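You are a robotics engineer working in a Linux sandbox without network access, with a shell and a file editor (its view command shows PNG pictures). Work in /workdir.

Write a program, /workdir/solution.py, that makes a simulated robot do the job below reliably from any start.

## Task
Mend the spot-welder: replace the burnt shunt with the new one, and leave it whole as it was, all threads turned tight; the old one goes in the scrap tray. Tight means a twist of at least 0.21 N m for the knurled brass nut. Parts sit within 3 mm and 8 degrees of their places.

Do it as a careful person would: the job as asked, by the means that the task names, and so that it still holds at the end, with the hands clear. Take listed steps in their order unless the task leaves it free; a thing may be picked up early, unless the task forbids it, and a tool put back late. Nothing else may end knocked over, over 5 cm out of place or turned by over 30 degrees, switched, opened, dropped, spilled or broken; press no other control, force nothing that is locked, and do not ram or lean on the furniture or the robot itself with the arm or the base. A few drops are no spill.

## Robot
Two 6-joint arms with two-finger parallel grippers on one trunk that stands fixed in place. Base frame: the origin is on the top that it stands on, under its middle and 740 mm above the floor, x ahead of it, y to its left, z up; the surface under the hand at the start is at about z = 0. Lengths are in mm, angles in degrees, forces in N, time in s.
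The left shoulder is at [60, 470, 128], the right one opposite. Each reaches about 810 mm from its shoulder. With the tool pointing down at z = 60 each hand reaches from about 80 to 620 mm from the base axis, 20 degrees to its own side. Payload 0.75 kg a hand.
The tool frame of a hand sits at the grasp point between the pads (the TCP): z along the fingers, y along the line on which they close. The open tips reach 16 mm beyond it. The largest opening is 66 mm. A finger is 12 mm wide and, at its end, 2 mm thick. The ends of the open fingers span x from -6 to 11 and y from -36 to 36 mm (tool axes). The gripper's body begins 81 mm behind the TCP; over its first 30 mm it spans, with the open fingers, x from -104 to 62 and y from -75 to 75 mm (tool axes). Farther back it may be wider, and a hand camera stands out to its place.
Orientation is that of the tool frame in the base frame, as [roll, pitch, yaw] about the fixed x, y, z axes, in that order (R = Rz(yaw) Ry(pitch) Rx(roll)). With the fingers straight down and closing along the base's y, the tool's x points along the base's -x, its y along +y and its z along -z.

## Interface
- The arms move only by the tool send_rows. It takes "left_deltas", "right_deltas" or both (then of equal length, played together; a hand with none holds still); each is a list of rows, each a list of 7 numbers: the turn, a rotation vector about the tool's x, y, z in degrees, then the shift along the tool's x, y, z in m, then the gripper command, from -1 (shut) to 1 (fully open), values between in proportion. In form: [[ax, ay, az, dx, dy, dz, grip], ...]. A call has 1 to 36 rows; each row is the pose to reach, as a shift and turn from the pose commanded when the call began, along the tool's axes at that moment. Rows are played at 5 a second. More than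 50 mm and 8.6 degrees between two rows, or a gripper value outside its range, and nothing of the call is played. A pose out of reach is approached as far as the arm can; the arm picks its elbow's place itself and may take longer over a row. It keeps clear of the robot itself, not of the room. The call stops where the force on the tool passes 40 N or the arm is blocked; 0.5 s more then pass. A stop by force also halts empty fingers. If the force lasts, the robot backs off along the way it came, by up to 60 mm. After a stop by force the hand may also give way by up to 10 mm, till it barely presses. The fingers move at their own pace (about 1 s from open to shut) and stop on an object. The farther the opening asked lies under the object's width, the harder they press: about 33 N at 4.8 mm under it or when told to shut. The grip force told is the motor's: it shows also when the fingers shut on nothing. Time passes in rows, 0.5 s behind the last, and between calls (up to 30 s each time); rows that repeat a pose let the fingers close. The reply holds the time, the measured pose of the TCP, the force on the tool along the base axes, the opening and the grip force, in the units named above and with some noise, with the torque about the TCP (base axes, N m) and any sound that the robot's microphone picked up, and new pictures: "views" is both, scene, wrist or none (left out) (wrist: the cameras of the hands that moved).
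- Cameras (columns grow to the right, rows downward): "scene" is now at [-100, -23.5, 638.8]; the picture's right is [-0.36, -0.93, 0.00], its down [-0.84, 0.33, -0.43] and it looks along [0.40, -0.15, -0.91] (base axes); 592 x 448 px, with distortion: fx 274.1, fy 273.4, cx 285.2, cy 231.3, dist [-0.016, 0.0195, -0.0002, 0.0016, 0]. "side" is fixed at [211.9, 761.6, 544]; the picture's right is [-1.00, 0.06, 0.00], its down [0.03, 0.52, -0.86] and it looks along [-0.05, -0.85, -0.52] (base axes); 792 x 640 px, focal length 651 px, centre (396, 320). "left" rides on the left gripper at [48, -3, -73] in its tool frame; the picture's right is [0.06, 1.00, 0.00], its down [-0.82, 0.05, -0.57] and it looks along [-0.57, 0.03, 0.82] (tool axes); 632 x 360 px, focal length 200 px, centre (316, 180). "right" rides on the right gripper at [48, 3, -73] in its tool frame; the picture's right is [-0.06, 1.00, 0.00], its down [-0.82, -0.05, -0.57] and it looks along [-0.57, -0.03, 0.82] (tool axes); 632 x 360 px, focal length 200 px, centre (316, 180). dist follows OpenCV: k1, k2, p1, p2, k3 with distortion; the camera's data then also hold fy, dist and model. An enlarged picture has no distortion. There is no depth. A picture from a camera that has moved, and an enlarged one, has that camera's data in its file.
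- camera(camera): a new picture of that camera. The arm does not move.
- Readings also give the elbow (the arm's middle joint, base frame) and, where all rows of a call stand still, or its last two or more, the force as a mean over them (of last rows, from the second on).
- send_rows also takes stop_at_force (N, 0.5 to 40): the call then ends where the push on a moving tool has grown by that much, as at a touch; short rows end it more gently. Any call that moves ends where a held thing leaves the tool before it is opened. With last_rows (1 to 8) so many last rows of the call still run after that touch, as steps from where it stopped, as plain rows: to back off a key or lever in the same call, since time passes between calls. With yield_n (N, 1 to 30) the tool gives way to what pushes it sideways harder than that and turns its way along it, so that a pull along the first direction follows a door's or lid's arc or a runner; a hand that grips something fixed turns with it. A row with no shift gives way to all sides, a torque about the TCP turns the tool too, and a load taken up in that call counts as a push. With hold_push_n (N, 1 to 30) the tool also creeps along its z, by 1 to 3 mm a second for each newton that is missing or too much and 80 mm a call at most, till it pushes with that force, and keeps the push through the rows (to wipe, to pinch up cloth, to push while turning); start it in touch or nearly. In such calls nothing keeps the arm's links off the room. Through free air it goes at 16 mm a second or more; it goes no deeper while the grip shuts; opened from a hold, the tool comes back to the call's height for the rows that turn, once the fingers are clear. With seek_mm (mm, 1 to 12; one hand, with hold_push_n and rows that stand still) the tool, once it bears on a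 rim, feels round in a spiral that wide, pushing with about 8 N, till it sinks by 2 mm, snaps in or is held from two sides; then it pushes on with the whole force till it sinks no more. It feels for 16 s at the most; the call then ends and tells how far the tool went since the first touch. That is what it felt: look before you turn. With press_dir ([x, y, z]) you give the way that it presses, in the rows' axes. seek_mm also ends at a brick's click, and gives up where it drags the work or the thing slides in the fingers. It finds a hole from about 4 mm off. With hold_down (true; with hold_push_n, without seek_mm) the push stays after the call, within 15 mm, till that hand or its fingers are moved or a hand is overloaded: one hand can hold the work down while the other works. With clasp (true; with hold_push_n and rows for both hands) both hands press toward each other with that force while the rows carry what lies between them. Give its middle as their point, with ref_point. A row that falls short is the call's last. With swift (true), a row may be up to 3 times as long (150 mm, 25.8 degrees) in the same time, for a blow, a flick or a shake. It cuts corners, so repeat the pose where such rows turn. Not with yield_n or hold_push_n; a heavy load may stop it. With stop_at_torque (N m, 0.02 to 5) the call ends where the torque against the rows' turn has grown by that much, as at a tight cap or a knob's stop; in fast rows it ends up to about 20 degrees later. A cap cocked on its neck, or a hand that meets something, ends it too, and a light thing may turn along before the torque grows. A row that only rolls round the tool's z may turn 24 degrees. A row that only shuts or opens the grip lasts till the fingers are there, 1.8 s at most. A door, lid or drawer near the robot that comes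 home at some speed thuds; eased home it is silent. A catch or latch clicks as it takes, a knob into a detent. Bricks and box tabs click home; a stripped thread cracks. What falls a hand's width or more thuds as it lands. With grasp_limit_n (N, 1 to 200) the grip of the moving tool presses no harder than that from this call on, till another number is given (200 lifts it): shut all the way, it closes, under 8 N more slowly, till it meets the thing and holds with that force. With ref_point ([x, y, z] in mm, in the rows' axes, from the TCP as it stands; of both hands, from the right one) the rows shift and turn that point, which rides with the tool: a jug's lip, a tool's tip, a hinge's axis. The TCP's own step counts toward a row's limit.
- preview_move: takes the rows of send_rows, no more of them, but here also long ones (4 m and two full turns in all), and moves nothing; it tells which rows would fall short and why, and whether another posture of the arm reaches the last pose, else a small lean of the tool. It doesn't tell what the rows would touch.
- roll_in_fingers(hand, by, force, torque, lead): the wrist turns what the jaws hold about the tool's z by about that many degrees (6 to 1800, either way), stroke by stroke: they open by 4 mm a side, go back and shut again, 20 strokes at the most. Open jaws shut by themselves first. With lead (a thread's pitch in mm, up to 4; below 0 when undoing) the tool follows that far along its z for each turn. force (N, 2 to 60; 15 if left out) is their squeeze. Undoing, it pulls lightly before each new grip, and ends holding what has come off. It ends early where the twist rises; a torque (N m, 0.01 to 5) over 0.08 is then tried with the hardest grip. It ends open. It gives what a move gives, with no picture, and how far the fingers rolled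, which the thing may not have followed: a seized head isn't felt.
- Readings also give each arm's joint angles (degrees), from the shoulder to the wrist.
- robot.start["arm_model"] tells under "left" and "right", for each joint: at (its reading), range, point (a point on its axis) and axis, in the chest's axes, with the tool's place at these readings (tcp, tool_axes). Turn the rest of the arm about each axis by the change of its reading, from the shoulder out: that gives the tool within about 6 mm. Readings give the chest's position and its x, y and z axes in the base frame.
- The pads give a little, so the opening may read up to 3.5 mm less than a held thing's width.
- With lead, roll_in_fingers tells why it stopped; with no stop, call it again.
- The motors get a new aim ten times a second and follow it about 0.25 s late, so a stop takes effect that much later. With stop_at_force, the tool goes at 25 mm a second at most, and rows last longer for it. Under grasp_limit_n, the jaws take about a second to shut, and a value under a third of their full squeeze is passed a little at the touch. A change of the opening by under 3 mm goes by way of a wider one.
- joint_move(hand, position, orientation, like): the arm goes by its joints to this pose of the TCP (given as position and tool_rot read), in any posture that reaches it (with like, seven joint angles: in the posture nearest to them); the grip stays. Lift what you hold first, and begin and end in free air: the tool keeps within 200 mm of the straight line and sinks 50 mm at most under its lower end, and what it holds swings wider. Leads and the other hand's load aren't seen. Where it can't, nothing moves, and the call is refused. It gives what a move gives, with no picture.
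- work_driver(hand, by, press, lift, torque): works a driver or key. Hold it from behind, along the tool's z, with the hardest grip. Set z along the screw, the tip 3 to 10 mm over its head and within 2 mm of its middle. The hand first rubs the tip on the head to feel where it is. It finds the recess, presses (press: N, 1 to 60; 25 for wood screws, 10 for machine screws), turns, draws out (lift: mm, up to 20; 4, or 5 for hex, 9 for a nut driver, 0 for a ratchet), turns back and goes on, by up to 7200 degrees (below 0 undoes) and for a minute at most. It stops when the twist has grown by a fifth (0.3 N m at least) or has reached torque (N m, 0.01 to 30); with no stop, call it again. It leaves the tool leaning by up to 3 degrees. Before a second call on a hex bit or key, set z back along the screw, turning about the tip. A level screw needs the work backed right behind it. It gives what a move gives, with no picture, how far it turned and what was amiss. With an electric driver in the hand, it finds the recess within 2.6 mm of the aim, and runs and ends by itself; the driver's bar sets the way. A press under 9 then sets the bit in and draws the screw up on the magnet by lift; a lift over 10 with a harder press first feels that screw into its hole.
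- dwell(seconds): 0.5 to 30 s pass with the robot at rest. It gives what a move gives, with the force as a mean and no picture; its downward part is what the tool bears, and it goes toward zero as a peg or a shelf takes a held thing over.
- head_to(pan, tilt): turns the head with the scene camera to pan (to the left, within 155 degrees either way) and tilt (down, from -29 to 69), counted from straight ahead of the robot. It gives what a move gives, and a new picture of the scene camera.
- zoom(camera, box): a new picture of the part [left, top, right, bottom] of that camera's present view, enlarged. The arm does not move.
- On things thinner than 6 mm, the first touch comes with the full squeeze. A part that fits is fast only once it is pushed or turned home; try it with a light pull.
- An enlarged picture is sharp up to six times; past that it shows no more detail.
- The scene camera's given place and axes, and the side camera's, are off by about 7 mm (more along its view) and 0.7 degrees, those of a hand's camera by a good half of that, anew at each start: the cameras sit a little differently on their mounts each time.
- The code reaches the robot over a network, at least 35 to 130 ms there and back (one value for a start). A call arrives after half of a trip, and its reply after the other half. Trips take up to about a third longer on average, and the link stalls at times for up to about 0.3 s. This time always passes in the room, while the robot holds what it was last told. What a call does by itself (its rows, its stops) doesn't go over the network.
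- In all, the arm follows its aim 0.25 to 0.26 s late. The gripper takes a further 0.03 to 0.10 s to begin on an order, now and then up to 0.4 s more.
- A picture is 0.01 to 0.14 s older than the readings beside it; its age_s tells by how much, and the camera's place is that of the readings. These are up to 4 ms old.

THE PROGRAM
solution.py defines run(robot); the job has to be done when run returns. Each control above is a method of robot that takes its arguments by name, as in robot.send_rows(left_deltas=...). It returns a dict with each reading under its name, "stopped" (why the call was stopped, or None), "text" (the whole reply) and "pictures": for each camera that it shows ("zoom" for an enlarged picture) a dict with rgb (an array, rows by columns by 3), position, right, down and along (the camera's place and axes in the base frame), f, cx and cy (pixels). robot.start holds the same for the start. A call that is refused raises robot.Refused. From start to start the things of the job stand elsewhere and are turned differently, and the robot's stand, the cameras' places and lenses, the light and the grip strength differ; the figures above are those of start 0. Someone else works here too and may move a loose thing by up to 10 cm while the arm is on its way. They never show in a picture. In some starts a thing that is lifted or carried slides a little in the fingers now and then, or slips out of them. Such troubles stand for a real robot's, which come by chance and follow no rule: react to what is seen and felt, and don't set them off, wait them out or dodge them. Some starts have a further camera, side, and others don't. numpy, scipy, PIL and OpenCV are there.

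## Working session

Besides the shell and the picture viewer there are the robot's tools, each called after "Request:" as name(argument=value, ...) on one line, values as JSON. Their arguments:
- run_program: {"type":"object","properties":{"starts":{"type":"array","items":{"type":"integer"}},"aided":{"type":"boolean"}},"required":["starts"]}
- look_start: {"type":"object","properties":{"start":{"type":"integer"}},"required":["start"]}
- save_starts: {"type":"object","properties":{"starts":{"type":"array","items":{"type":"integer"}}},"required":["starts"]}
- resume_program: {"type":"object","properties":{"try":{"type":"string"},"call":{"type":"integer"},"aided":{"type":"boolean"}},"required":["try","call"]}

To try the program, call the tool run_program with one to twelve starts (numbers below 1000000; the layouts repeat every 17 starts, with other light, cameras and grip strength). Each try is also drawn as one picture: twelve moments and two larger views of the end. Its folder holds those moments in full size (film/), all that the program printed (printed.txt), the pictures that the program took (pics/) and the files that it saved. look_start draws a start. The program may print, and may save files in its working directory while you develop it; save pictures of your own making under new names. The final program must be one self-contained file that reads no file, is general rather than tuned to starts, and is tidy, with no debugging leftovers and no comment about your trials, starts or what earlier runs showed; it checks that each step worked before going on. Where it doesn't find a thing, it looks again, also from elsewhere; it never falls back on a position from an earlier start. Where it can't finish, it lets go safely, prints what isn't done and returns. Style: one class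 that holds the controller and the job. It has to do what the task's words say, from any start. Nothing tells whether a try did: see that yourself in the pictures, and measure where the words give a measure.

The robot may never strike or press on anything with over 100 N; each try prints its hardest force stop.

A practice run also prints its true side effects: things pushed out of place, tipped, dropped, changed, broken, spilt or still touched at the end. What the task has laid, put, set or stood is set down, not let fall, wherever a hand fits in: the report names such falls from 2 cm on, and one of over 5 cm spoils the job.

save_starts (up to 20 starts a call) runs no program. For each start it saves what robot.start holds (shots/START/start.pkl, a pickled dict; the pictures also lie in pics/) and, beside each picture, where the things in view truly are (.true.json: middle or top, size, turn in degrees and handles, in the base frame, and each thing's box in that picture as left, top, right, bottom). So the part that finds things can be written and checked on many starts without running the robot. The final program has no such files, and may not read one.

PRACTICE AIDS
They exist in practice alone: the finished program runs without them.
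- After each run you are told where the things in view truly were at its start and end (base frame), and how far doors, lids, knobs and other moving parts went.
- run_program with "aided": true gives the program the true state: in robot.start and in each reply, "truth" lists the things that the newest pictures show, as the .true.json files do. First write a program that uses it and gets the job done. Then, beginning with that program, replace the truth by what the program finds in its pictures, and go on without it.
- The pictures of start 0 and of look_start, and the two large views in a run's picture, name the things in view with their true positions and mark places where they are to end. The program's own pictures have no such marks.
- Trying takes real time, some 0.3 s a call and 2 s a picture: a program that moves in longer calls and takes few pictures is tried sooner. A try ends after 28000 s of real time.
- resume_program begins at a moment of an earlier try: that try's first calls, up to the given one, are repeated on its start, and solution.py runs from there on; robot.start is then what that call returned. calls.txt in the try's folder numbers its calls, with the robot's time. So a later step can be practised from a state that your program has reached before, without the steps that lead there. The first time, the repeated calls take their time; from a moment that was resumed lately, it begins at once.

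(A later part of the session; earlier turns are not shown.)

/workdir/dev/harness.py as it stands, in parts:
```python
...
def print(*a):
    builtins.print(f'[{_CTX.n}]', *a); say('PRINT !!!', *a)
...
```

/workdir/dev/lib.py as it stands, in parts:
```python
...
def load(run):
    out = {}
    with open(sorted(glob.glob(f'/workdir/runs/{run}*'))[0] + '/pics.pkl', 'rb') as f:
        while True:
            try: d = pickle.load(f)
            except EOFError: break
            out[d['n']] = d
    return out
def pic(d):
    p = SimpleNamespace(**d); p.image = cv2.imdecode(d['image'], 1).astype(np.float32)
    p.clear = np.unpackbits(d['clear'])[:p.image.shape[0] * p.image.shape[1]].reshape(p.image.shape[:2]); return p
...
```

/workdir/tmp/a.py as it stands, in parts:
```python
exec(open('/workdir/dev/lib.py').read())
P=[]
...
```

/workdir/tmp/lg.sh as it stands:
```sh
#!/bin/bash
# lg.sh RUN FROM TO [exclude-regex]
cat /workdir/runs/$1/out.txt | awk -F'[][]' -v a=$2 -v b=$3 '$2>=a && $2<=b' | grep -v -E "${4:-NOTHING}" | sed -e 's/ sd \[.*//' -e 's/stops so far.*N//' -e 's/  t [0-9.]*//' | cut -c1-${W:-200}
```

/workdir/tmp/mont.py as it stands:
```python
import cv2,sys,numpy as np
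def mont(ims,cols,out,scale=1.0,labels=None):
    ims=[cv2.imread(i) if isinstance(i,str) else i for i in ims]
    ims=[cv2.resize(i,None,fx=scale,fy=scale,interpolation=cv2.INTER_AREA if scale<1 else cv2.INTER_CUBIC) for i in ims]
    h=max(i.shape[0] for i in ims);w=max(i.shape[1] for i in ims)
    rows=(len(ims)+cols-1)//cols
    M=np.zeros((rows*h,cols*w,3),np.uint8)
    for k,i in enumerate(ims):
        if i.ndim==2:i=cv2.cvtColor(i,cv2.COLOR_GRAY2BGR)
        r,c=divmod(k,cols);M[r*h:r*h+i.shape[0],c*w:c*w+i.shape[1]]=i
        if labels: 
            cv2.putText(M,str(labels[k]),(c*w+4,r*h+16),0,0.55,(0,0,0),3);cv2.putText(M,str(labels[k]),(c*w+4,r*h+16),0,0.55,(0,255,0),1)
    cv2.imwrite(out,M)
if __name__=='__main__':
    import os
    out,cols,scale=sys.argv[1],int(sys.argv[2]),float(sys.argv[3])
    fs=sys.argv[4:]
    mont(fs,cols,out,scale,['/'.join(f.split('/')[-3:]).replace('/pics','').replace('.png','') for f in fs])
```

```bash
cd /workdir && W=260 tmp/lg.sh 018_start113 164 215 ' fit |relax'; grep -n PRINT runs/018_start113/out.txt runs/018_start112/out.txt
```

```text
[165] R set_grip<close_on [ -0.7 -64.9 107.8] z [-0.1 0.5] F [-0.6, -0.6, -0.4] Tz -0.01 w 28.3 33.0 q6 161.5 
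[166] truth knurled brass nut [213.0, -25.0, 95.0] yaw 13.0 tilt 0 [87.0, 104.0]
[166] R urge<unscrew [ -0.4 -65.9 108.9] z [-0.3 0.4] F [0.4, 1.9, -4.0] Tz -0.04 w 28.3 33.3 q6 -162.1 
[167] truth knurled brass nut [213.0, -26.0, 100.0] yaw 13.0 tilt 0 [91.0, 108.0]
[167] R glide<slide [ -0.6 -65.9 113.5] z [-0.4 0.1] F [-0.8, -2.8, -3.8] Tz -0.09 w 28.3 32.7 q6 -162.5 
[168] truth knurled brass nut [213.0, -26.0, 104.0] yaw 13.0 tilt 0 [95.0, 113.0]
[168] R glide<slide [ -0.6 -65.8 117.9] z [-0.6 -0.1] F [-2.2, -4.9, -3.7] Tz -0.04 w 28.3 33.3 q6 -162.6 
[169] truth knurled brass nut [213.0, -25.0, 110.0] yaw 13.0 tilt 1 [101.0, 119.0]
[169] R glide<slide [ -0.5 -65. 123.8] z [-0.5 -0.2] F [-2.2, -6.2, -3.4] Tz 0.13 w 28.3 33.3 q6 -162.4 
[169] === unscrew right nut None [ 0. -65. 86.2] -90.0
[170] === check_hold right None [-1.51 -0.05 22.16] [ 0.34 -0.94 -0.2 ]
[171] truth knurled brass nut [213.0, -24.0, 110.0] yaw 13.0 tilt 0 [102.0, 119.0]
[171] === free_place right  [-117. -174. 0.]
[172] truth pressure collar [213.0, -24.0, 74.0] yaw -90.0 tilt 0 [68.0, 79.0]
[172] truth knurled brass nut [241.0, -104.0, 22.0] yaw -114.0 tilt 37 [4.0, 40.0]
[172] R glide<travel [ -0.9 -67.1 147. ] z [-0.6 -0.5] F [-0.3, 0.3, -2.3] Tz -0.05 w 0.0 19.4 q6 -162.4  heard: thud
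[172] PRINT !!! Starting the step over, as the right nut slipped from the fingers.
[172] >>> find right nut
[173] truth knurled brass nut [241.0, -115.0, 22.0] yaw -130.0 tilt 35 [6.0, 38.0]
[174] truth knurled brass nut [250.0, -113.0, 21.0] yaw -144.0 tilt 19 [7.0, 35.0]
[175] truth knurled brass nut [249.0, -111.0, 19.0] yaw -149.0 tilt 0 [10.0, 27.0]
[175] R swing<travel [ -0.7 -66.5 147.6] z [-0.5 -0.3] F [0.0, 1.2, 0.9] Tz -0.02 w 0.0 19.7 q6 -162.4 stopped in row 1 (right hand): the held thing left the tool; the commanded pose is now the measured one stopped in row 1 (right hand): the held thing left th
[175] PRINT !!! Starting the step over, as the right arm was stopped on its way.
[175] >>> find right nut
[178] R swing<travel [ 0.1 -66.6 148.4] z [-0.3 -0.5] F [-1.1, -1.2, -0.5] Tz 0.06 w 0.0 19.3 q6 28.8 
[179] R swing<travel [ 0.1 -66.3 148.6] z [-0.3 -0.5] F [-0.8, -1.4, -1.0] Tz 0.05 w 0.0 19.8 q6 71.5 
[181] R set_grip<find [ 0.3 -66. 148.6] z [-0.2 -0.4] F [1.1, -1.0, -0.9] Tz 0.03 w 66.0 0.1 q6 71.5 
[184] !!! look_on_stud right nut False [ -2.03 -68.46 124.85] -126.1
[185] R swing<travel [ 68.5 -538.7 237.1] z [-0.4 1.3] F [5.0, 0.5, 3.2] Tz -0.05 w 66.0 0.0 q6 -6.4 
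[187] !!! look_at right nut False
[188] !!! look_at right nut False
[189] !!! look_at right nut False
[190] !!! look_at right nut False
[191] !!! look_at right nut False
[191] !!! spot right nut False
[192] R swing<travel [ -59.5 -234.4 198.6] z [-14.7 0.4] F [-2.2, -5.3, -2.1] Tz 0.08 w 66.0 0.0 q6 62.2 
[195] !!! look_at right right nut False
[196] !!! look_at right right nut False
[197] !!! look_at right right nut False
[198] !!! look_at right right nut False
[199] !!! look_at right right nut False
[199] !!! spot right right nut False
[200] R swing<travel [ 55.1 -330. 198.9] z [ -7.8 -12.3] F [-5.3, -3.5, -3.0] Tz -0.02 w 66.0 0.0 q6 -15.5 
[203] === look_at right right nut True [ 35.63 -151.75 8.86] -0.5
[203] === spot right right nut True [ 35.63 -151.75 8.86] -0.5
[203] === find right nut None [ 35.63 -151.75 8.86] -0.5
[204] R swing<travel [ 37. -155.8 151.7] z [-0.1 -0. ] F [-1.7, -5.7, -1.0] Tz 0.06 w 66.0 0.0 q6 62.8 
[206] R set_grip<pick_up [ 37.3 -155.1 151.4] z [-0. 0.2] F [-0.6, 1.0, 0.6] Tz 0.01 w 45.1 0.0 q6 62.8 
[207] R glide<pick_up [ 35.9 -152.9 94.4] z [-0.3 -0.3] F [1.5, 1.3, 3.2] Tz 0.01 w 45.1 0.2 q6 63.4 
[209] === look_at right right nut True [ 35.65 -151.71 9.84] -0.5
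[210] R glide<settle [ 35.4 -149.8 74.8] z [-0.3 0.4] F [-0.4, 1.5, 1.9] Tz -0.03 w 45.1 0.0 q6 62.4 
[211] R glide<settle [ 34.8 -152.4 49. ] z [-0. 0.4] F [1.3, 1.4, 2.1] Tz 0.02 w 45.1 0.1 q6 63.0 
[212] === look_at right right nut True [ 35.53 -151.91 9.54] -0.5
[213] R glide<settle [ 35.6 -150.8 29.7] z [-0.4 -0.2] F [-0.2, -1.4, 1.9] Tz 0.0 w 45.1 0.0 q6 63.1 
[214] R glide<settle [ 34.8 -152.2 29.6] z [-0.6 -0.6] F [-0.1, -2.5, -0.4] Tz 0.06 w 45.1 0.2 q6 63.1 
[215] R glide<settle [ 35.7 -152.2 29.9] z [-0.2 -0.6] F [-0.4, -2.6, 1.3] Tz 0.03 w 45.1 0.1 q6 63.4 
runs/018_start113/out.txt:246:[172] PRINT !!! Starting the step over, as the right nut slipped from the fingers.
runs/018_start113/out.txt:252:[175] PRINT !!! Starting the step over, as the right arm was stopped on its way.
runs/018_start113/out.txt:327:[223] PRINT !!! Starting the step over, as the right nut slipped from the fingers.
runs/018_start113/out.txt:943:[571] PRINT !!! Starting the step over, as the right nut slipped from the fingers.
runs/018_start113/out.txt:1154:[705] PRINT !!! Starting the step over, as the right nut does not run down its thread.
runs/018_start113/out.txt:1310:[804] PRINT !!! Starting the step over, as the right nut does not run down its thread.
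runs/018_start113/out.txt:1460:[899] PRINT !!! Giving up, as the right nut does not run down its thread. Not done: screw on the right nut, screw on the left nut.
runs/018_start112/out.txt:244:[176] PRINT !!! Starting the step over, as the right nut slipped from the fingers.
runs/018_start112/out.txt:273:[200] PRINT !!! Starting the step over, as the right nut slipped from the fingers.
runs/018_start112/out.txt:1215:[789] PRINT !!! The welder is mended; the left nut took 0.35 N m, the right nut took 0.36 N m
```

```bash
cd /workdir && sed -n 190,198p runs/018_start1/calls.txt | cut -c1-400; grep -n -E '^\[(194|195)\]' runs/018_start1/out.txt | cut -c1-900;  grep -n -E '^\[(163|164)\]' runs/018_start1/out.txt | cut -c1-900; W=260 tmp/lg.sh 018_start113 215 250 ' fit |relax'
```

```text
190 339.2 s send_rows
191 340.2 s send_rows
192 341.3 s send_rows
193 342.1 s send_rows
194 343.7 s send_rows
195 345.6 s send_rows
196 345.7 s zoom
197 345.8 s zoom
198 348.1 s send_rows
268:[194] R set_grip<close_on  t 343.7 [ -0.6 -64.3 106.4] z [-0.2 0.3] F [-0.7, -0.8, 0.5] Tz 0.0 w 28.3 32.8 q6 161.5 
269:[195] truth knurled brass nut [263.0, -125.0, 95.0] yaw -14.0 tilt 0 [86.0, 103.0]
270:[195] R urge<unscrew  t 345.6 [-20. -54.4 106.7] z [-1.5 0.6] F [-1.1, -2.1, 0.0] Tz 0.03 w 0.0 25.4 q6 76.4 stopped in row 7 (right hand): the held thing left the tool; the commanded pose is now the measured one stopped in row 7 (right hand): the held thing left the tool; the commanded pose is now the measured one
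271:[195] PRINT !!! Starting the step over, as the right nut slipped from the fingers.
272:[195] >>> find right nut
224:[163] R set_grip<close_on  t 301.4 [ -0.9 -64.3 107.2] z [-0.1 0.4] F [0.2, 0.5, -0.4] Tz -0.04 w 28.9 33.5 q6 161.6 
225:[164] truth knurled brass nut [263.0, -125.0, 96.0] yaw 11.0 tilt 1 [88.0, 105.0]
226:[164] R urge<unscrew  t 305.5 [ -0. -65.1 109.4] z [-0.2 0.2] F [-1.1, -0.6, -1.7] Tz -0.07 w 28.9 33.6 q6 -162.2 
[215] R glide<settle [ 35.7 -152.2 29.9] z [-0.2 -0.6] F [-0.4, -2.6, 1.3] Tz 0.03 w 45.1 0.1 q6 63.4 
[217] truth knurled brass nut [249.0, -112.0, 19.0] yaw -149.0 tilt 0 [10.0, 27.0]
[217] R set_grip<close_on [ 35.7 -152.1 29.9] z [-0.2 -0.6] F [-1.7, -2.6, -0.3] Tz 0.06 w 29.0 33.3 q6 63.4 
[218] truth knurled brass nut [248.0, -113.0, 31.0] yaw -149.0 tilt 0 [23.0, 40.0]
[218] R glide<pick_up [ 34.8 -153.9 42.3] z [-0.5 -0.9] F [0.7, 0.9, -4.2] Tz 0.01 w 29.0 32.9 q6 63.4 
[218] === pick_up right nut None [ 35.53 -151.91 9.54] -0.5
[219] === check_hold right None [ 0.27 0.1 20.06] [-0.66 -0.65 -0.23]
[220] truth knurled brass nut [248.0, -113.0, 32.0] yaw -149.0 tilt 0 [23.0, 40.0]
[220] === free_place right  [-114. -171. 0.]
[221] truth knurled brass nut [248.0, -113.0, 137.0] yaw -149.0 tilt 0 [129.0, 146.0]
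[221] R glide<travel [ 35.8 -154.2 149.2] z [-0.3 -0.9] F [-0.7, -1.0, -4.6] Tz 0.03 w 29.0 33.1 q6 63.3 
[222] truth knurled brass nut [103.0, -130.0, 134.0] yaw -149.0 tilt 1 [126.0, 143.0]
[222] R swing<travel [-111.7 -170.1 148.5] z [ 0.3 -0.3] F [1.2, 6.2, -0.2] Tz 0.06 w 29.0 33.2 q6 84.1 
[223] truth knurled brass nut [103.0, -132.0, 9.0] yaw -133.0 tilt 0 [0.0, 17.0]
[223] R glide<set_down [-112.2 -175.7 85.5] z [ 0.4 -1.6] F [-0.3, -1.8, -2.9] Tz -0.01 w 0.0 21.7 q6 84.3 stopped in row 9 (right hand): the held thing left the tool; the commanded pose is now the measured one heard: thud stopped in row 9 (right hand): the he
[223] PRINT !!! Starting the step over, as the right nut slipped from the fingers.
[223] >>> find right nut
[226] R glide<travel [-111.2 -174.7 155.1] z [ 0.7 -0.8] F [0.9, -0.7, -3.7] Tz 0.03 w 0.0 22.1 q6 84.4 
[227] R swing<travel [ 67.3 -537.1 235.6] z [-0.2 1.1] F [4.5, 0.8, 2.9] Tz -0.06 w 0.0 21.7 q6 -5.5 
[229] === look_at right nut True [-110.1 -172.46 -0. ] -0.5
[229] === spot right nut True [-110.1 -172.46 -0. ] -0.5
[229] === find right nut None [-110.1 -172.46 -0. ] -0.5
[230] R swing<travel [-107.3 -174.6 151.3] z [-0.1 -0. ] F [-0.2, -4.7, -0.2] Tz 0.08 w 0.0 21.5 q6 82.8 
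[232] R set_grip<pick_up [-107.5 -173.6 151.4] z [0. 0.2] F [0.1, -0.3, -0.9] Tz 0.01 w 45.4 0.1 q6 82.8 
[233] R glide<pick_up [-110.5 -171.2 84.8] z [ 0.1 -0.1] F [1.4, 2.1, 2.6] Tz 0.02 w 45.4 0.1 q6 83.5 
[234] !!! sight right False
[235] === look_at right right nut True [-111.7 -171.5 1.63] -0.5
[236] R glide<settle [-110.8 -172.8 66.2] z [0.1 0. ] F [0.0, 1.8, 2.7] Tz -0.04 w 45.4 0.1 q6 83.5 
[237] R glide<settle [-112.2 -171.5 40.6] z [-0.3 0.2] F [0.6, 0.5, 2.0] Tz 0.02 w 45.4 0.1 q6 83.5 
[238] === look_at right right nut True [-111.72 -171.36 1.64] -0.5
[239] R glide<settle [-112.3 -170.5 22.7] z [-0.3 -0.1] F [-0.1, 1.5, 2.8] Tz -0.07 w 45.4 0.0 q6 83.4 
[240] R glide<settle [-111.5 -172.5 22.7] z [-0. -0.6] F [0.2, -1.7, 0.1] Tz -0.1 w 45.4 0.0 q6 83.4 
[241] R glide<settle [-111.6 -171.8 22.7] z [-0.1 -0.4] F [0.2, -0.6, 0.8] Tz 0.06 w 45.4 0.1 q6 83.4 
[243] truth knurled brass nut [103.0, -133.0, 9.0] yaw -133.0 tilt 0 [0.0, 17.0]
[243] R set_grip<close_on [-112. -172.5 22.8] z [-0.2 -0.7] F [-0.4, -1.8, -0.1] Tz 0.01 w 28.3 33.2 q6 83.4 
[244] truth knurled brass nut [104.0, -131.0, 25.0] yaw -133.0 tilt 0 [17.0, 34.0]
[244] R glide<pick_up [-111.6 -170.9 39.5] z [-0.1 -0.5] F [0.7, -0.2, -5.4] Tz 0.03 w 28.3 32.3 q6 83.3 
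[244] === pick_up right nut None [-111.72 -171.36 1.64] -0.5
[245] === check_hold right None [-0.35 -0.08 21.52] [ 0.14 -0.52 -0.05]
[246] truth knurled brass nut [104.0, -131.0, 26.0] yaw -133.0 tilt 0 [17.0, 34.0]
[246] === free_place right  [-198. -207. 0.]
[247] truth knurled brass nut [104.0, -132.0, 135.0] yaw -133.0 tilt 0 [126.0, 143.0]
[247] R glide<travel [-111.3 -172.6 150.2] z [-0.2 -0.1] F [-0.2, -0.4, -5.2] Tz 0.0 w 28.3 33.2 q6 83.0 
[248] truth knurled brass nut [20.0, -163.0, 132.0] yaw -133.0 tilt 0 [123.0, 141.0]
[248] R swing<travel [-196.3 -203.1 148.3] z [-0.1 -0.4] F [0.1, 5.5, 1.0] Tz 0.04 w 28.3 33.4 q6 98.1 
[249] truth knurled brass nut [19.0, -167.0, 45.0] yaw -133.0 tilt 1 [36.0, 54.0]
[249] R glide<set_down [-197.2 -206.7 60.5] z [ 0.3 -0.4] F [-0.2, 1.3, 2.9] Tz 0.01 w 28.3 33.0 q6 98.5 
```

```bash
cd /workdir && cat > solution.py <<'EOF'
import numpy as np, cv2
def run(robot):
    def show(r, tag):
        t = [(o['centre'], o['yaw'], o['tilt']) for o in r.get('truth') or [] if 'nut' in o['name'] and o['centre'][2] > 60]
        print(tag, r['time_s'], r['right_position'], r['right_joint angles'][6], r['right_ft_force'], r['right_torque'], r['right_gripper_width'], r['right_finger_force'], t, r.get('stopped'), [l for l in r['text'].split('\n') if 'heard' in l])
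    show(robot.start, 'start')
    for k in range(14):
        r = robot.send_rows(right_deltas=[[0, 0, -10, 0, 0, -0.0001, -1]], views='wrist')
        show(r, k)
EOF
```

```text
(no output)
```

Request:
resume_program(try="018_start1", call=194, aided=true)

```text
start 1: the program ran to its end; ended at 356 s after 14 calls; force stops 0; side effects: gun nut1 is still touched; picture: runs/019_start1/film.png
truly, at the start (base frame, mm): new shunt middle [377.0, 236.0, 26.0], turned -43.0 degrees; pressure collar middle [263.0, 5.0, 74.0], turned -90.0 degrees; pressure collar middle [263.0, -125.0, 74.0], turned -90.0 degrees; knurled brass nut middle [263.0, 5.0, 88.0], turned -90.0 degrees; knurled brass nut middle [263.0, -125.0, 88.0], turned -90.0 degrees; burnt shunt middle [263.0, -60.0, 88.0], turned -90.0 degrees; scrap tray top [303.0, -415.0, 4.0], turned -90.0 degrees; scrap tray middle [303.0, -415.0, 15.0], turned -90.0 degrees; leaflet middle [568.0, -105.0, 133.0], turned -94.0 degrees; mug middle [588.0, -530.0, 48.0], turned 50.0 degrees
truly, at the end (base frame, mm): new shunt middle [377.0, 236.0, 26.0], turned -43.0 degrees; pressure collar middle [263.0, 5.0, 74.0], turned -90.0 degrees; pressure collar middle [263.0, -125.0, 74.0], turned -90.0 degrees; knurled brass nut middle [149.0, 89.0, 9.0], turned -83.0 degrees; knurled brass nut middle [263.0, -125.0, 95.0], turned 150.0 degrees; burnt shunt middle [263.0, -60.0, 88.0], turned -90.0 degrees; scrap tray top [303.0, -415.0, 4.0], turned -90.0 degrees; leaflet middle [568.0, -105.0, 133.0], turned -94.0 degrees; scrap tray middle [303.0, -415.0, 15.0], turned -90.0 degrees; dust mask middle [588.0, 410.0, 32.0], turned -70.0 degrees
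start 343.7 [263.1, -129.3, 107.5] 161.5 [-0.2, -0.7, 0.5] [-0.01, -0.12, 0.01] 28.3 32.8 [([263.0, -125.0, 95.0], 29.0, 0)] None []
0 344.7 [262.9, -127.8, 107.4] 152.8 [1.3, 4.5, 0.5] [-0.04, -0.05, -0.49] 28.6 32.8 [([263.0, -125.0, 95.0], 30.0, 0)] None []
1 345.7 [261.9, -125.4, 107.6] 142.6 [1.3, 5.8, 0.2] [0.14, -0.1, -0.34] 27.6 32.7 [([263.0, -125.0, 95.0], 30.0, 0)] None []
2 346.6 [260.8, -125.7, 107.7] 131.8 [-1.1, 2.3, 0.9] [0.22, -0.14, -0.03] 27.6 33.1 [([263.0, -125.0, 95.0], 40.0, 0)] None []
3 347.4 [260.0, -126.1, 107.6] 122.4 [-0.8, 1.6, -0.4] [0.18, 0.02, -0.07] 27.6 33.2 [([263.0, -125.0, 95.0], 50.0, 1)] None []
4 348.2 [259.5, -126.3, 107.7] 112.4 [-1.7, 2.0, 0.6] [0.09, -0.03, -0.07] 27.6 33.3 [([263.0, -125.0, 95.0], 60.0, 1)] None []
5 349.0 [258.7, -126.6, 107.7] 102.3 [-2.3, 2.4, 0.5] [0.07, -0.05, -0.09] 27.6 33.2 [([263.0, -125.0, 95.0], 70.0, 1)] None []
6 350.0 [258.0, -127.2, 107.8] 92.0 [-2.5, -0.2, 4.9] [0.08, -0.09, -0.07] 27.6 32.6 [([263.0, -125.0, 95.0], 80.0, 1)] None []
7 350.8 [257.5, -128.2, 107.8] 82.1 [-0.7, 2.5, 4.8] [0.05, -0.06, -0.06] 27.6 33.0 [([263.0, -125.0, 95.0], 90.0, 1)] None []
8 351.6 [257.4, -129.0, 107.9] 72.4 [-2.2, 0.4, 5.1] [0.17, 0.03, -0.12] 27.6 33.3 [([263.0, -125.0, 95.0], 100.0, 1)] None []
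9 352.4 [257.0, -129.9, 108.0] 62.4 [-2.7, -2.0, 4.7] [0.17, -0.02, -0.14] 27.6 32.4 [([263.0, -125.0, 95.0], 110.0, 1)] None []
10 353.2 [257.2, -130.9, 107.9] 52.2 [-3.6, -2.4, 5.5] [0.17, 0.03, -0.13] 27.6 33.0 [([263.0, -125.0, 95.0], 120.0, 1)] None []
11 354.3 [257.3, -131.8, 108.0] 42.0 [-4.7, -5.0, 4.6] [0.03, 0.14, -0.12] 27.6 33.2 [([263.0, -125.0, 95.0], 130.0, 2)] None []
12 355.1 [257.5, -132.4, 108.1] 31.9 [-5.1, -6.7, 5.9] [0.12, 0.03, -0.12] 27.6 33.3 [([263.0, -125.0, 95.0], 140.0, 1)] None []
13 355.9 [258.2, -133.4, 108.1] 21.9 [-6.1, -7.7, 3.5] [0.08, 0.03, -0.14] 27.6 33.0 [([263.0, -125.0, 95.0], 150.0, 1)] None []
```

```bash
cd /workdir && cat > solution.py <<'EOF'
import numpy as np, cv2
def run(robot):
    def show(r, tag):
        t = [(o['centre'], o['yaw'], o['tilt']) for o in r.get('truth') or [] if 'nut' in o['name'] and o['centre'][2] > 60]
        print(tag, r['time_s'], r['right_position'], r['right_joint angles'][6], r['right_ft_force'], r['right_torque'], r['right_gripper_width'], r['right_finger_force'], t, r.get('stopped'), [l for l in r['text'].split('\n') if 'heard' in l])
    show(robot.start, 'start')
    for k in range(4):
        r = robot.send_rows(right_deltas=[[0, 0, 0, 0, 0, -0.003, -1]], views='wrist')
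        show(r, k)
    for k in range(8):
        r = robot.send_rows(right_deltas=[[0, 0, -1.5, 0, 0, 0, -1]], views='wrist')
        show(r, k)
EOF
```

```text
(no output)
```

Request:
resume_program(try="018_start1", call=194, aided=true)

```text
start 1: the program ran to its end; ended at 354 s after 12 calls; force stops 0; side effects: gun nut1 is still touched; picture: runs/020_start1/film.png
truly, at the start (base frame, mm): new shunt middle [377.0, 236.0, 26.0], turned -43.0 degrees; pressure collar middle [263.0, 5.0, 74.0], turned -90.0 degrees; pressure collar middle [263.0, -125.0, 74.0], turned -90.0 degrees; knurled brass nut middle [263.0, 5.0, 88.0], turned -90.0 degrees; knurled brass nut middle [263.0, -125.0, 88.0], turned -90.0 degrees; burnt shunt middle [263.0, -60.0, 88.0], turned -90.0 degrees; scrap tray top [303.0, -415.0, 4.0], turned -90.0 degrees; scrap tray middle [303.0, -415.0, 15.0], turned -90.0 degrees; leaflet middle [568.0, -105.0, 133.0], turned -94.0 degrees; mug middle [588.0, -530.0, 48.0], turned 50.0 degrees
truly, at the end (base frame, mm): new shunt middle [377.0, 236.0, 26.0], turned -43.0 degrees; pressure collar middle [263.0, 5.0, 74.0], turned -90.0 degrees; pressure collar middle [263.0, -125.0, 74.0], turned -90.0 degrees; knurled brass nut middle [149.0, 89.0, 9.0], turned -83.0 degrees; knurled brass nut middle [263.0, -126.0, 102.0], turned 40.0 degrees; burnt shunt middle [263.0, -60.0, 88.0], turned -90.0 degrees; scrap tray top [303.0, -415.0, 4.0], turned -90.0 degrees; leaflet middle [568.0, -105.0, 133.0], turned -94.0 degrees; scrap tray middle [303.0, -415.0, 15.0], turned -90.0 degrees; dust mask middle [588.0, 410.0, 32.0], turned -70.0 degrees
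start 343.7 [263.1, -129.3, 107.5] 161.5 [-0.2, -0.7, 0.5] [-0.01, -0.12, 0.01] 28.3 32.8 [([263.0, -125.0, 95.0], 29.0, 0)] None []
0 344.5 [263.1, -129.3, 107.5] 161.5 [0.1, 1.5, -3.1] [0.01, -0.11, -0.02] 28.3 32.9 [([263.0, -125.0, 95.0], 29.0, 0)] None []
1 345.3 [262.6, -129.7, 108.2] 161.5 [0.5, 0.5, -3.2] [0.12, -0.1, 0.0] 28.3 33.4 [([263.0, -125.0, 96.0], 29.0, 0)] None []
2 346.1 [262.7, -129.9, 110.5] 161.5 [0.2, -0.3, -3.7] [0.11, -0.09, 0.02] 28.3 33.1 [([263.0, -126.0, 98.0], 29.0, 0)] None []
3 347.0 [262.7, -129.8, 112.4] 161.5 [-0.8, -0.3, -3.2] [0.08, -0.06, 0.01] 28.3 33.3 [([263.0, -126.0, 100.0], 29.0, 1)] None []
0 347.8 [262.4, -130.3, 113.0] 160.5 [-0.3, 0.5, -3.6] [0.12, -0.03, -0.09] 28.3 33.0 [([262.0, -126.0, 101.0], 30.0, 1)] None []
1 348.6 [262.1, -130.3, 113.2] 158.8 [1.5, 1.6, -2.1] [-0.08, 0.0, -0.03] 28.3 33.3 [([262.0, -126.0, 101.0], 31.0, 1)] None []
2 349.4 [262.7, -129.8, 113.3] 157.2 [1.0, 3.6, -2.1] [-0.02, -0.02, -0.06] 28.3 32.8 [([263.0, -126.0, 101.0], 33.0, 1)] None []
3 350.2 [262.4, -130.4, 113.5] 155.9 [1.5, 1.3, -3.3] [0.09, -0.03, -0.03] 28.3 33.4 [([263.0, -126.0, 101.0], 34.0, 1)] None []
4 351.1 [262.3, -130.2, 113.8] 154.4 [1.2, 3.0, -1.7] [-0.1, 0.03, -0.1] 28.3 33.2 [([262.0, -126.0, 101.0], 36.0, 1)] None []
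5 351.9 [261.8, -131.2, 113.8] 152.9 [-0.8, -0.8, -3.9] [0.12, -0.03, -0.08] 28.3 32.9 [([262.0, -127.0, 101.0], 37.0, 1)] None []
6 352.8 [262.9, -130.1, 114.0] 151.7 [2.4, 3.0, -2.0] [0.04, 0.04, -0.1] 28.3 32.7 [([263.0, -126.0, 102.0], 38.0, 1)] None []
7 353.6 [262.9, -129.7, 114.1] 150.0 [2.4, 4.3, -1.9] [0.02, -0.01, -0.08] 28.3 33.1 [([263.0, -126.0, 102.0], 40.0, 1)] None []
```

```bash
cd /workdir && W=220 tmp/lg.sh 018_start113 562 650 ' fit |relax|settle'
```

```text
[562] === look_at right right nut True [-198.37 -205.05 3.01] -0.5
[565] === look_at right right nut True [-198.32 -204.97 2.66] -0.5
[568] truth knurled brass nut [16.0, -166.0, 9.0] yaw -134.0 tilt 0 [0.0, 17.0]
[568] R set_grip<close_on [-198.1 -206.1 22.9] z [ 0.3 -0.2] F [0.1, 2.8, 0.5] Tz 0.06 w 28.3 32.6 q6 99.6 
[569] truth knurled brass nut [16.0, -166.0, 26.0] yaw -135.0 tilt 0 [17.0, 35.0]
[569] R glide<pick_up [-198.5 -205.2 40.3] z [0.1 0.2] F [-0.7, -0.5, -4.8] Tz 0.0 w 28.3 32.9 q6 99.8 
[569] === pick_up right nut None [-198.32 -204.97 2.66] -0.5
[570] === check_hold right None [ 0.23 0.13 20.47] [-0.26 0.3 -0.13]
[571] truth knurled brass nut [-24.0, -186.0, 9.0] yaw 9.0 tilt 180 [0.0, 17.0]
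[571] R glide<travel [-198.6 -204.2 146.7] z [-0.1 0.6] F [-0.4, 2.7, 1.8] Tz 0.04 w 0.0 25.9 q6 99.7 stopped in row 18 (right hand): the held thing left the tool; the commanded pose is now the measured one stopped in ro
[571] PRINT !!! Starting the step over, as the right nut slipped from the fingers.
[571] >>> find right nut
[574] R swing<travel [ 64.5 -536. 230.9] z [-1.9 0.8] F [0.3, 0.4, -3.2] Tz -0.06 w 0.0 25.3 q6 -5.5 
[576] === look_at right nut True [-238.61 -225.48 -0. ] -0.5
[576] === spot right nut True [-238.61 -225.48 -0. ] -0.5
[576] === find right nut None [-238.61 -225.48 -0. ] -0.5
[577] R swing<travel [-236.8 -225.4 150.9] z [-0.1 0.1] F [0.6, 0.1, 2.1] Tz 0.05 w 0.0 26.2 q6 106.9 
[579] R set_grip<pick_up [-237.2 -224.8 150.7] z [-0.1 0.3] F [-0.7, 0.4, 1.3] Tz 0.01 w 45.1 0.0 q6 107.1 
[580] R glide<pick_up [-237.4 -228.5 83. ] z [ 0.2 -0.7] F [0.3, 1.6, 2.3] Tz -0.03 w 45.1 0.0 q6 107.1 
[582] === look_at right right nut True [-239.58 -226.34 -1.19] -0.5
[586] === look_at right right nut True [-239.58 -226.18 -2.1 ] -0.5
[591] R set_grip<close_on [-239.7 -225.9 19.2] z [ 0.3 -0.3] F [0.7, 0.1, 0.0] Tz 0.05 w 28.6 33.1 q6 107.9 
[592] truth knurled brass nut [-24.0, -186.0, 24.0] yaw 9.0 tilt 180 [16.0, 33.0]
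[592] R glide<pick_up [-239.4 -225.3 35. ] z [ 0.3 -0.4] F [-0.2, -0.7, -5.1] Tz 0.0 w 28.6 33.0 q6 107.9 
[592] === pick_up right nut None [-239.58 -226.18 -2.1 ] -0.5
[593] === check_hold right None [-0.24 0.03 20.44] [-0.33 -0.73 -0.05]
[594] truth knurled brass nut [-23.0, -187.0, 138.0] yaw 9.0 tilt 180 [129.0, 146.0]
[594] R glide<travel [-238.9 -226.6 149.7] z [ 0.4 -0.5] F [0.2, 0.5, -4.8] Tz 0.04 w 28.6 33.4 q6 107.7 
[595] truth knurled brass nut [210.0, -25.0, 140.0] yaw 12.0 tilt 178 [131.0, 149.0]
[595] R swing<travel [ -3.9 -64.8 148.6] z [-0.6 -0. ] F [-3.1, -8.5, -3.4] Tz -0.07 w 28.3 33.2 q6 71.9 
[598] === check_hold right None [-1.83 -0.14 22.13] [ 0.26 -2.33 -0.03]
[599] truth knurled brass nut [211.0, -24.0, 112.0] yaw 12.0 tilt 178 [103.0, 121.0]
[600] truth knurled brass nut [212.0, -25.0, 111.0] yaw 12.0 tilt 178 [102.0, 120.0]
[601] truth knurled brass nut [212.0, -25.0, 113.0] yaw 12.0 tilt 178 [104.0, 122.0]
[602] truth knurled brass nut [212.0, -26.0, 113.0] yaw 12.0 tilt 178 [104.0, 122.0]
[605] === check_hold right None [-1.92 -0.17 22.19] [ 0.26 -2.45 -0.03]
[606] truth knurled brass nut [213.0, -24.0, 113.0] yaw 12.0 tilt 178 [104.0, 122.0]
[607] truth knurled brass nut [213.0, -24.0, 110.0] yaw 12.0 tilt 178 [101.0, 119.0]
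[608] truth knurled brass nut [213.0, -24.0, 106.0] yaw 12.0 tilt 178 [97.0, 115.0]
[608] R glide<slide [ -1.7 -64.2 114.9] z [-0.2 0.1] F [0.5, 3.2, 1.4] Tz -0.05 w 28.3 33.0 q6 71.9 
[609] truth knurled brass nut [212.0, -24.0, 101.0] yaw 12.0 tilt 178 [92.0, 110.0]
[609] R glide<slide [ -2.1 -64.3 109.3] z [-0.5 -0.5] F [-0.9, -1.0, 1.1] Tz -0.07 w 28.3 32.8 q6 71.8 
[609] === slip_on right nut None [ -0.36 -65.93 99.62] -0.5
[610] truth knurled brass nut [212.0, -24.0, 100.0] yaw -77.0 tilt 179 [91.0, 109.0]
[610] R urge<screw_on [ -1.1 -63.4 108.6] z [-0.3 -0.5] F [-0.2, -0.6, 2.2] Tz 0.05 w 28.3 33.2 q6 161.3 
[612] truth knurled brass nut [213.0, -25.0, 88.0] yaw -74.0 tilt 180 [79.0, 96.0]
[612] R set_grip<let_go [ -0.6 -62.9 108.4] z [-0.2 -0.3] F [0.1, 1.0, 0.4] Tz 0.04 w 40.3 0.0 q6 161.3 
[613] R glide<travel [ -0.5 -62.9 150.9] z [-0.2 0.1] F [0.0, -0.1, -4.5] Tz -0.03 w 40.3 0.2 q6 161.3 
[614] R swing<travel [ -0.4 -64.1 147.6] z [-0.1 -0.2] F [0.9, 2.8, 0.0] Tz -0.08 w 40.3 0.0 q6 71.6 
[616] R set_grip<nut_height [ -0.3 -64.3 147.7] z [-0.1 -0.2] F [0.8, 4.0, -0.1] Tz -0.07 w 42.0 0.1 q6 71.6 
[621] === look_on_stud right nut True [ -0.44 -64.78 74.81] -0.5
[622] R urge<regrip [ -0. -66.7 121.7] z [-0.2 -0.8] F [0.6, 5.0, 2.8] Tz -0.05 w 42.0 0.1 q6 -161.6 
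[625] R set_grip<close_on [ 0.2 -64.1 94.7] z [-0.2 -0.1] F [-1.0, -1.2, 0.1] Tz -0.06 w 28.6 33.2 q6 -161.9 
[626] truth pressure collar [213.0, -24.0, 74.0] yaw -140.0 tilt 0 [68.0, 79.0]
[626] truth knurled brass nut [214.0, -24.0, 88.0] yaw 124.0 tilt 180 [79.0, 96.0]
[626] R urge<screw_down {'stop_at_torque': 0.25} t 1034.0 [ -0.3 -67.2 94.3] z [-0.4 -0.4] F [-0.4, -0.1, 2.7] Tz 0.1 w 28.6 33.3 q6 -0.3 
[627] truth pressure collar [213.0, -25.0, 74.0] yaw -173.0 tilt 0 [68.0, 79.0]
[627] truth knurled brass nut [213.0, -25.0, 88.0] yaw -38.0 tilt 180 [79.0, 96.0]
[627] R urge<screw_down {'stop_at_torque': 0.25} t 1041.8 [ -0.8 -64.1 94.6] z [-0. 0.] F [-1.9, -6.4, 0.1] Tz 0.09 w 28.6 32.7 q6 162.0 
[629] R set_grip<let_go [ -0.7 -64.2 94.7] z [-0. 0.] F [-0.1, -1.0, -0.5] Tz -0.05 w 40.6 0.1 q6 162.0 
[630] R urge<regrip [ -0.2 -64.7 94.3] z [-0. 0.1] F [0.3, 2.5, -0.6] Tz -0.02 w 40.6 0.0 q6 -161.4 
[634] truth knurled brass nut [212.0, -25.0, 88.0] yaw -39.0 tilt 180 [79.0, 96.0]
[634] R set_grip<close_on [ -0.2 -65.3 99.4] z [0.2 0.8] F [1.8, 4.7, 3.0] Tz 0.02 w 29.0 32.7 q6 -161.4 
[635] truth pressure collar [213.0, -24.0, 74.0] yaw 88.0 tilt 0 [68.0, 79.0]
[635] truth knurled brass nut [214.0, -25.0, 88.0] yaw 160.0 tilt 180 [79.0, 96.0]
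[635] R urge<screw_down {'stop_at_torque': 0.25} t 1061.5 [ -0. -67.2 99.1] z [0.1 0.5] F [-2.1, -6.1, -0.6] Tz 0.07 w 29.0 32.9 q6 0.2 
[636] truth pressure collar [213.0, -24.0, 74.0] yaw 10.0 tilt 0 [68.0, 79.0]
[636] truth knurled brass nut [214.0, -25.0, 88.0] yaw -2.0 tilt 179 [79.0, 97.0]
[636] R urge<screw_down {'stop_at_torque': 0.25} t 1069.3 [ 0.1 -64.3 99.5] z [0.4 1.1] F [0.0, -0.8, 4.1] Tz 0.12 w 29.0 33.1 q6 162.0 
[638] truth knurled brass nut [214.0, -25.0, 88.0] yaw -2.0 tilt 180 [79.0, 96.0]
[638] R set_grip<let_go [ 0.4 -64.3 99.4] z [0.5 1.2] F [1.0, 2.0, 1.5] Tz -0.01 w 41.0 0.1 q6 162.1 
[639] R urge<regrip [ -0.2 -66.2 98.5] z [0.2 0.7] F [1.0, 1.3, 0.9] Tz -0.03 w 41.0 0.0 q6 -161.3 
[641] R set_grip<close_on [ -0. -66.8 98.4] z [0.3 0.6] F [0.9, 0.0, 1.1] Tz 0.0 w 28.8 33.1 q6 -161.3 
[642] truth pressure collar [212.0, -24.0, 74.0] yaw -82.0 tilt 0 [68.0, 79.0]
[642] truth knurled brass nut [213.0, -25.0, 88.0] yaw -163.0 tilt 178 [79.0, 97.0]
[642] R urge<screw_down {'stop_at_torque': 0.25} t 1085.9 [ -0.1 -66.2 98.2] z [0.2 1. ] F [-0.1, -0.9, 0.6] Tz 0.07 w 28.8 32.9 q6 0.2 
[643] truth pressure collar [213.0, -24.0, 74.0] yaw -165.0 tilt 0 [68.0, 79.0]
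[643] truth knurled brass nut [213.0, -25.0, 88.0] yaw 35.0 tilt 179 [79.0, 97.0]
[643] R urge<screw_down {'stop_at_torque': 0.25} t 1093.9 [ -0.1 -66.1 98.4] z [0.3 0.9] F [-1.0, -4.1, 2.4] Tz 0.06 w 28.8 33.3 q6 162.4 
[644] truth knurled brass nut [214.0, -25.0, 88.0] yaw 34.0 tilt 179 [79.0, 97.0]
[645] truth knurled brass nut [214.0, -25.0, 88.0] yaw 34.0 tilt 180 [79.0, 96.0]
[645] R set_grip<let_go [ 0.2 -66.1 98.4] z [0.4 0.8] F [-0.2, -1.8, 1.1] Tz 0.04 w 40.8 0.1 q6 162.6 
[646] R urge<regrip [ -0.1 -67.5 97.2] z [0.1 0.6] F [-0.7, 0.0, 0.3] Tz -0.06 w 40.8 0.0 q6 -161.4 
[650] truth knurled brass nut [213.0, -25.0, 88.0] yaw 35.0 tilt 180 [79.0, 96.0]
[650] R set_grip<close_on [ 0.7 -64.4 99.7] z [-0.1 0.2] F [0.0, 0.3, 0.5] Tz 0.03 w 28.3 33.0 q6 -161.5 
```

```bash
cd /workdir && ls runs/018_start113/snap* runs/018_start108/snap* runs/018_start111/snap* && python3 tmp/mont.py tmp/m.jpg 1 1.0 runs/018_start113/snap17[34]_find.jpg $(ls runs/018_start108/snap*find.jpg | head -1) $(ls runs/018_start111/snap*find.jpg | head -1)
```

```text
runs/018_start108/snap424_find.jpg
runs/018_start108/snap461_find.jpg
runs/018_start108/snap498_find.jpg
runs/018_start108/snap536_end.jpg
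runs/018_start111/snap288_find.jpg
runs/018_start111/snap313_find.jpg
runs/018_start111/snap336_find.jpg
runs/018_start111/snap362_end.jpg
runs/018_start113/snap174_find.jpg
runs/018_start113/snap177_find.jpg
runs/018_start113/snap225_find.jpg
runs/018_start113/snap573_find.jpg
runs/018_start113/snap709_find.jpg
runs/018_start113/snap808_find.jpg
runs/018_start113/snap909_end.jpg
```

View /workdir/tmp/m.jpg

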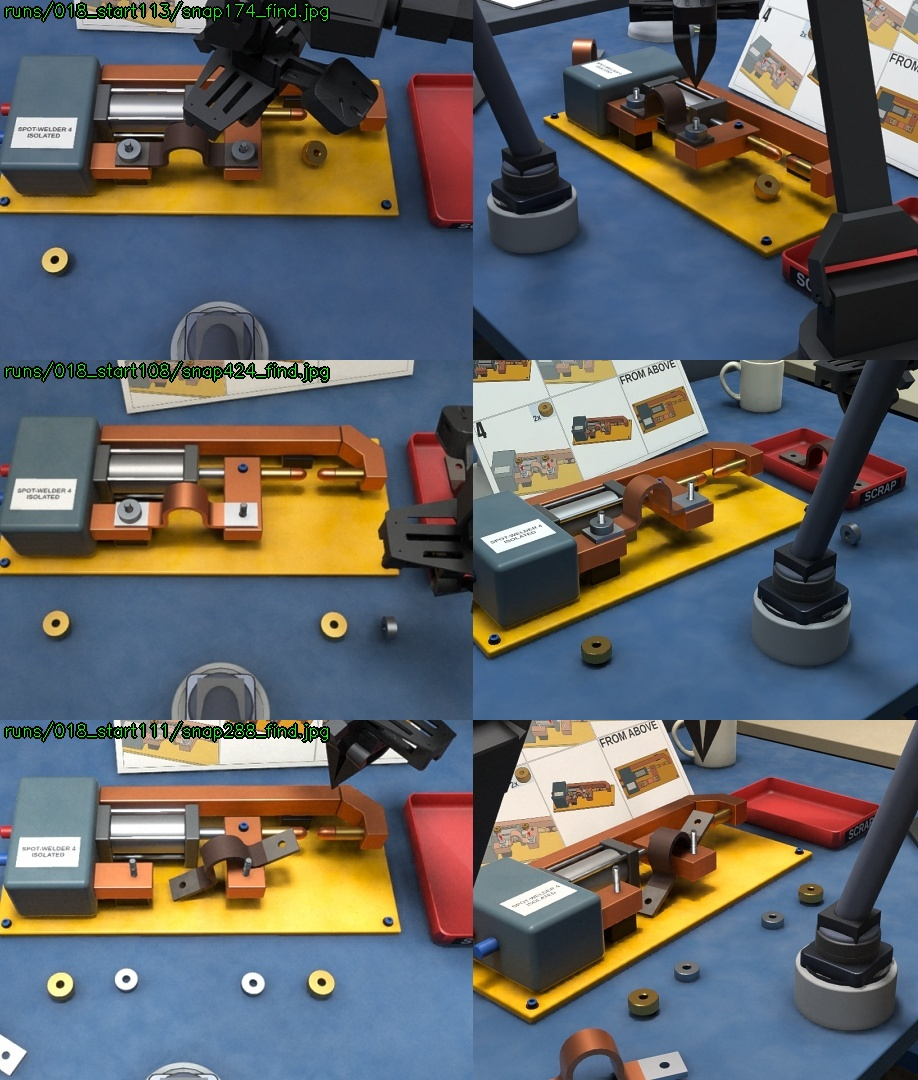

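```bash
cd /workdir && cat > tmp/v1.py <<'EOF'
exec(open('/workdir/dev/lib.py').read())
D = load('018_start113')
ims = []
for n in (562, 565, 570, 576, 582, 586, 593, 621, 209):
    p = pic(D[n]); im = cv2.resize(p.image[..., ::-1].astype(np.uint8), (520, 300), interpolation=cv2.INTER_AREA); cv2.putText(im, str(n), (5, 20), 0, 0.6, (0, 255, 0)); ims.append(im); print(n, p.image.shape, p.focal)
cv2.imwrite('tmp/m.jpg', np.vstack([np.hstack(ims[i:i + 3]) for i in (0, 3, 6)]))
print([ (o['name'], o.get('size')) for o in D[593]['truth']])
EOF
python3 tmp/v1.py; python3 - <<'EOF'
import pickle
s = pickle.load(open('/workdir/shots/0/start.pkl','rb')); print(s['arm_model']['left'])
EOF
```

```text
562 (360, 632, 3) 604.7
565 (360, 632, 3) 716.7
570 (360, 632, 3) 767.1
576 (450, 592, 3) 1977.6
582 (360, 632, 3) 600.7
586 (360, 632, 3) 703.4
593 (360, 632, 3) 775.3
621 (360, 632, 3) 752.6
209 (360, 632, 3) 613.0
[('new shunt', [164.0, 30.0, 51.0]), ('pressure collar', [27.0, 26.0, 11.0]), ('pressure collar', [27.0, 26.0, 11.0]), ('knurled brass nut', [30.0, 30.0, 17.0]), ('knurled brass nut', [30.0, 30.0, 17.0]), ('burnt shunt', [164.0, 30.0, 51.0]), ('scrap tray', [118.0, 198.0]), ('scrap tray', [130.0, 210.0, 30.0]), ('dust mask', [122.0, 116.0, 63.0])]
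{'at': [51.49, 15.33, 0.0, 65.77, -0.01, 100.14, 51.28], 'range': [[-175.0, 175.0], [-104.0, 70.0], [0.0, 0.0], [2.0, 178.0], [-175.0, 175.0], [-105.0, 126.0], [-175.0, 175.0]], 'point': [[60.0, 470.0, -48.0], [60.0, 470.0, 0.0], [60.0, 470.0, 0.0], [145.1, 363.0, 273.6], [268.2, 208.4, 304.6], [329.7, 131.1, 320.0], [328.3, 132.9, 215.3]], 'axis': [[0.0, 0.0, -1.0], [0.7825, 0.6226, 0.0], [0.0, 0.0, 0.0], [0.7825, 0.6226, 0.0], [-0.6151, 0.7731, -0.1547], [0.7825, 0.6227, 0.0002], [0.0133, -0.017, 0.9998]], 'slides': [False, False, False, False, False, False, False], 'tcp': [327.1, 134.5, 120.3], 'tool_axes': [[-0.9999, 0.0027, 0.0125], [0.0029, 0.9999, 0.017], [-0.0125, 0.017, -0.9998]]}
```

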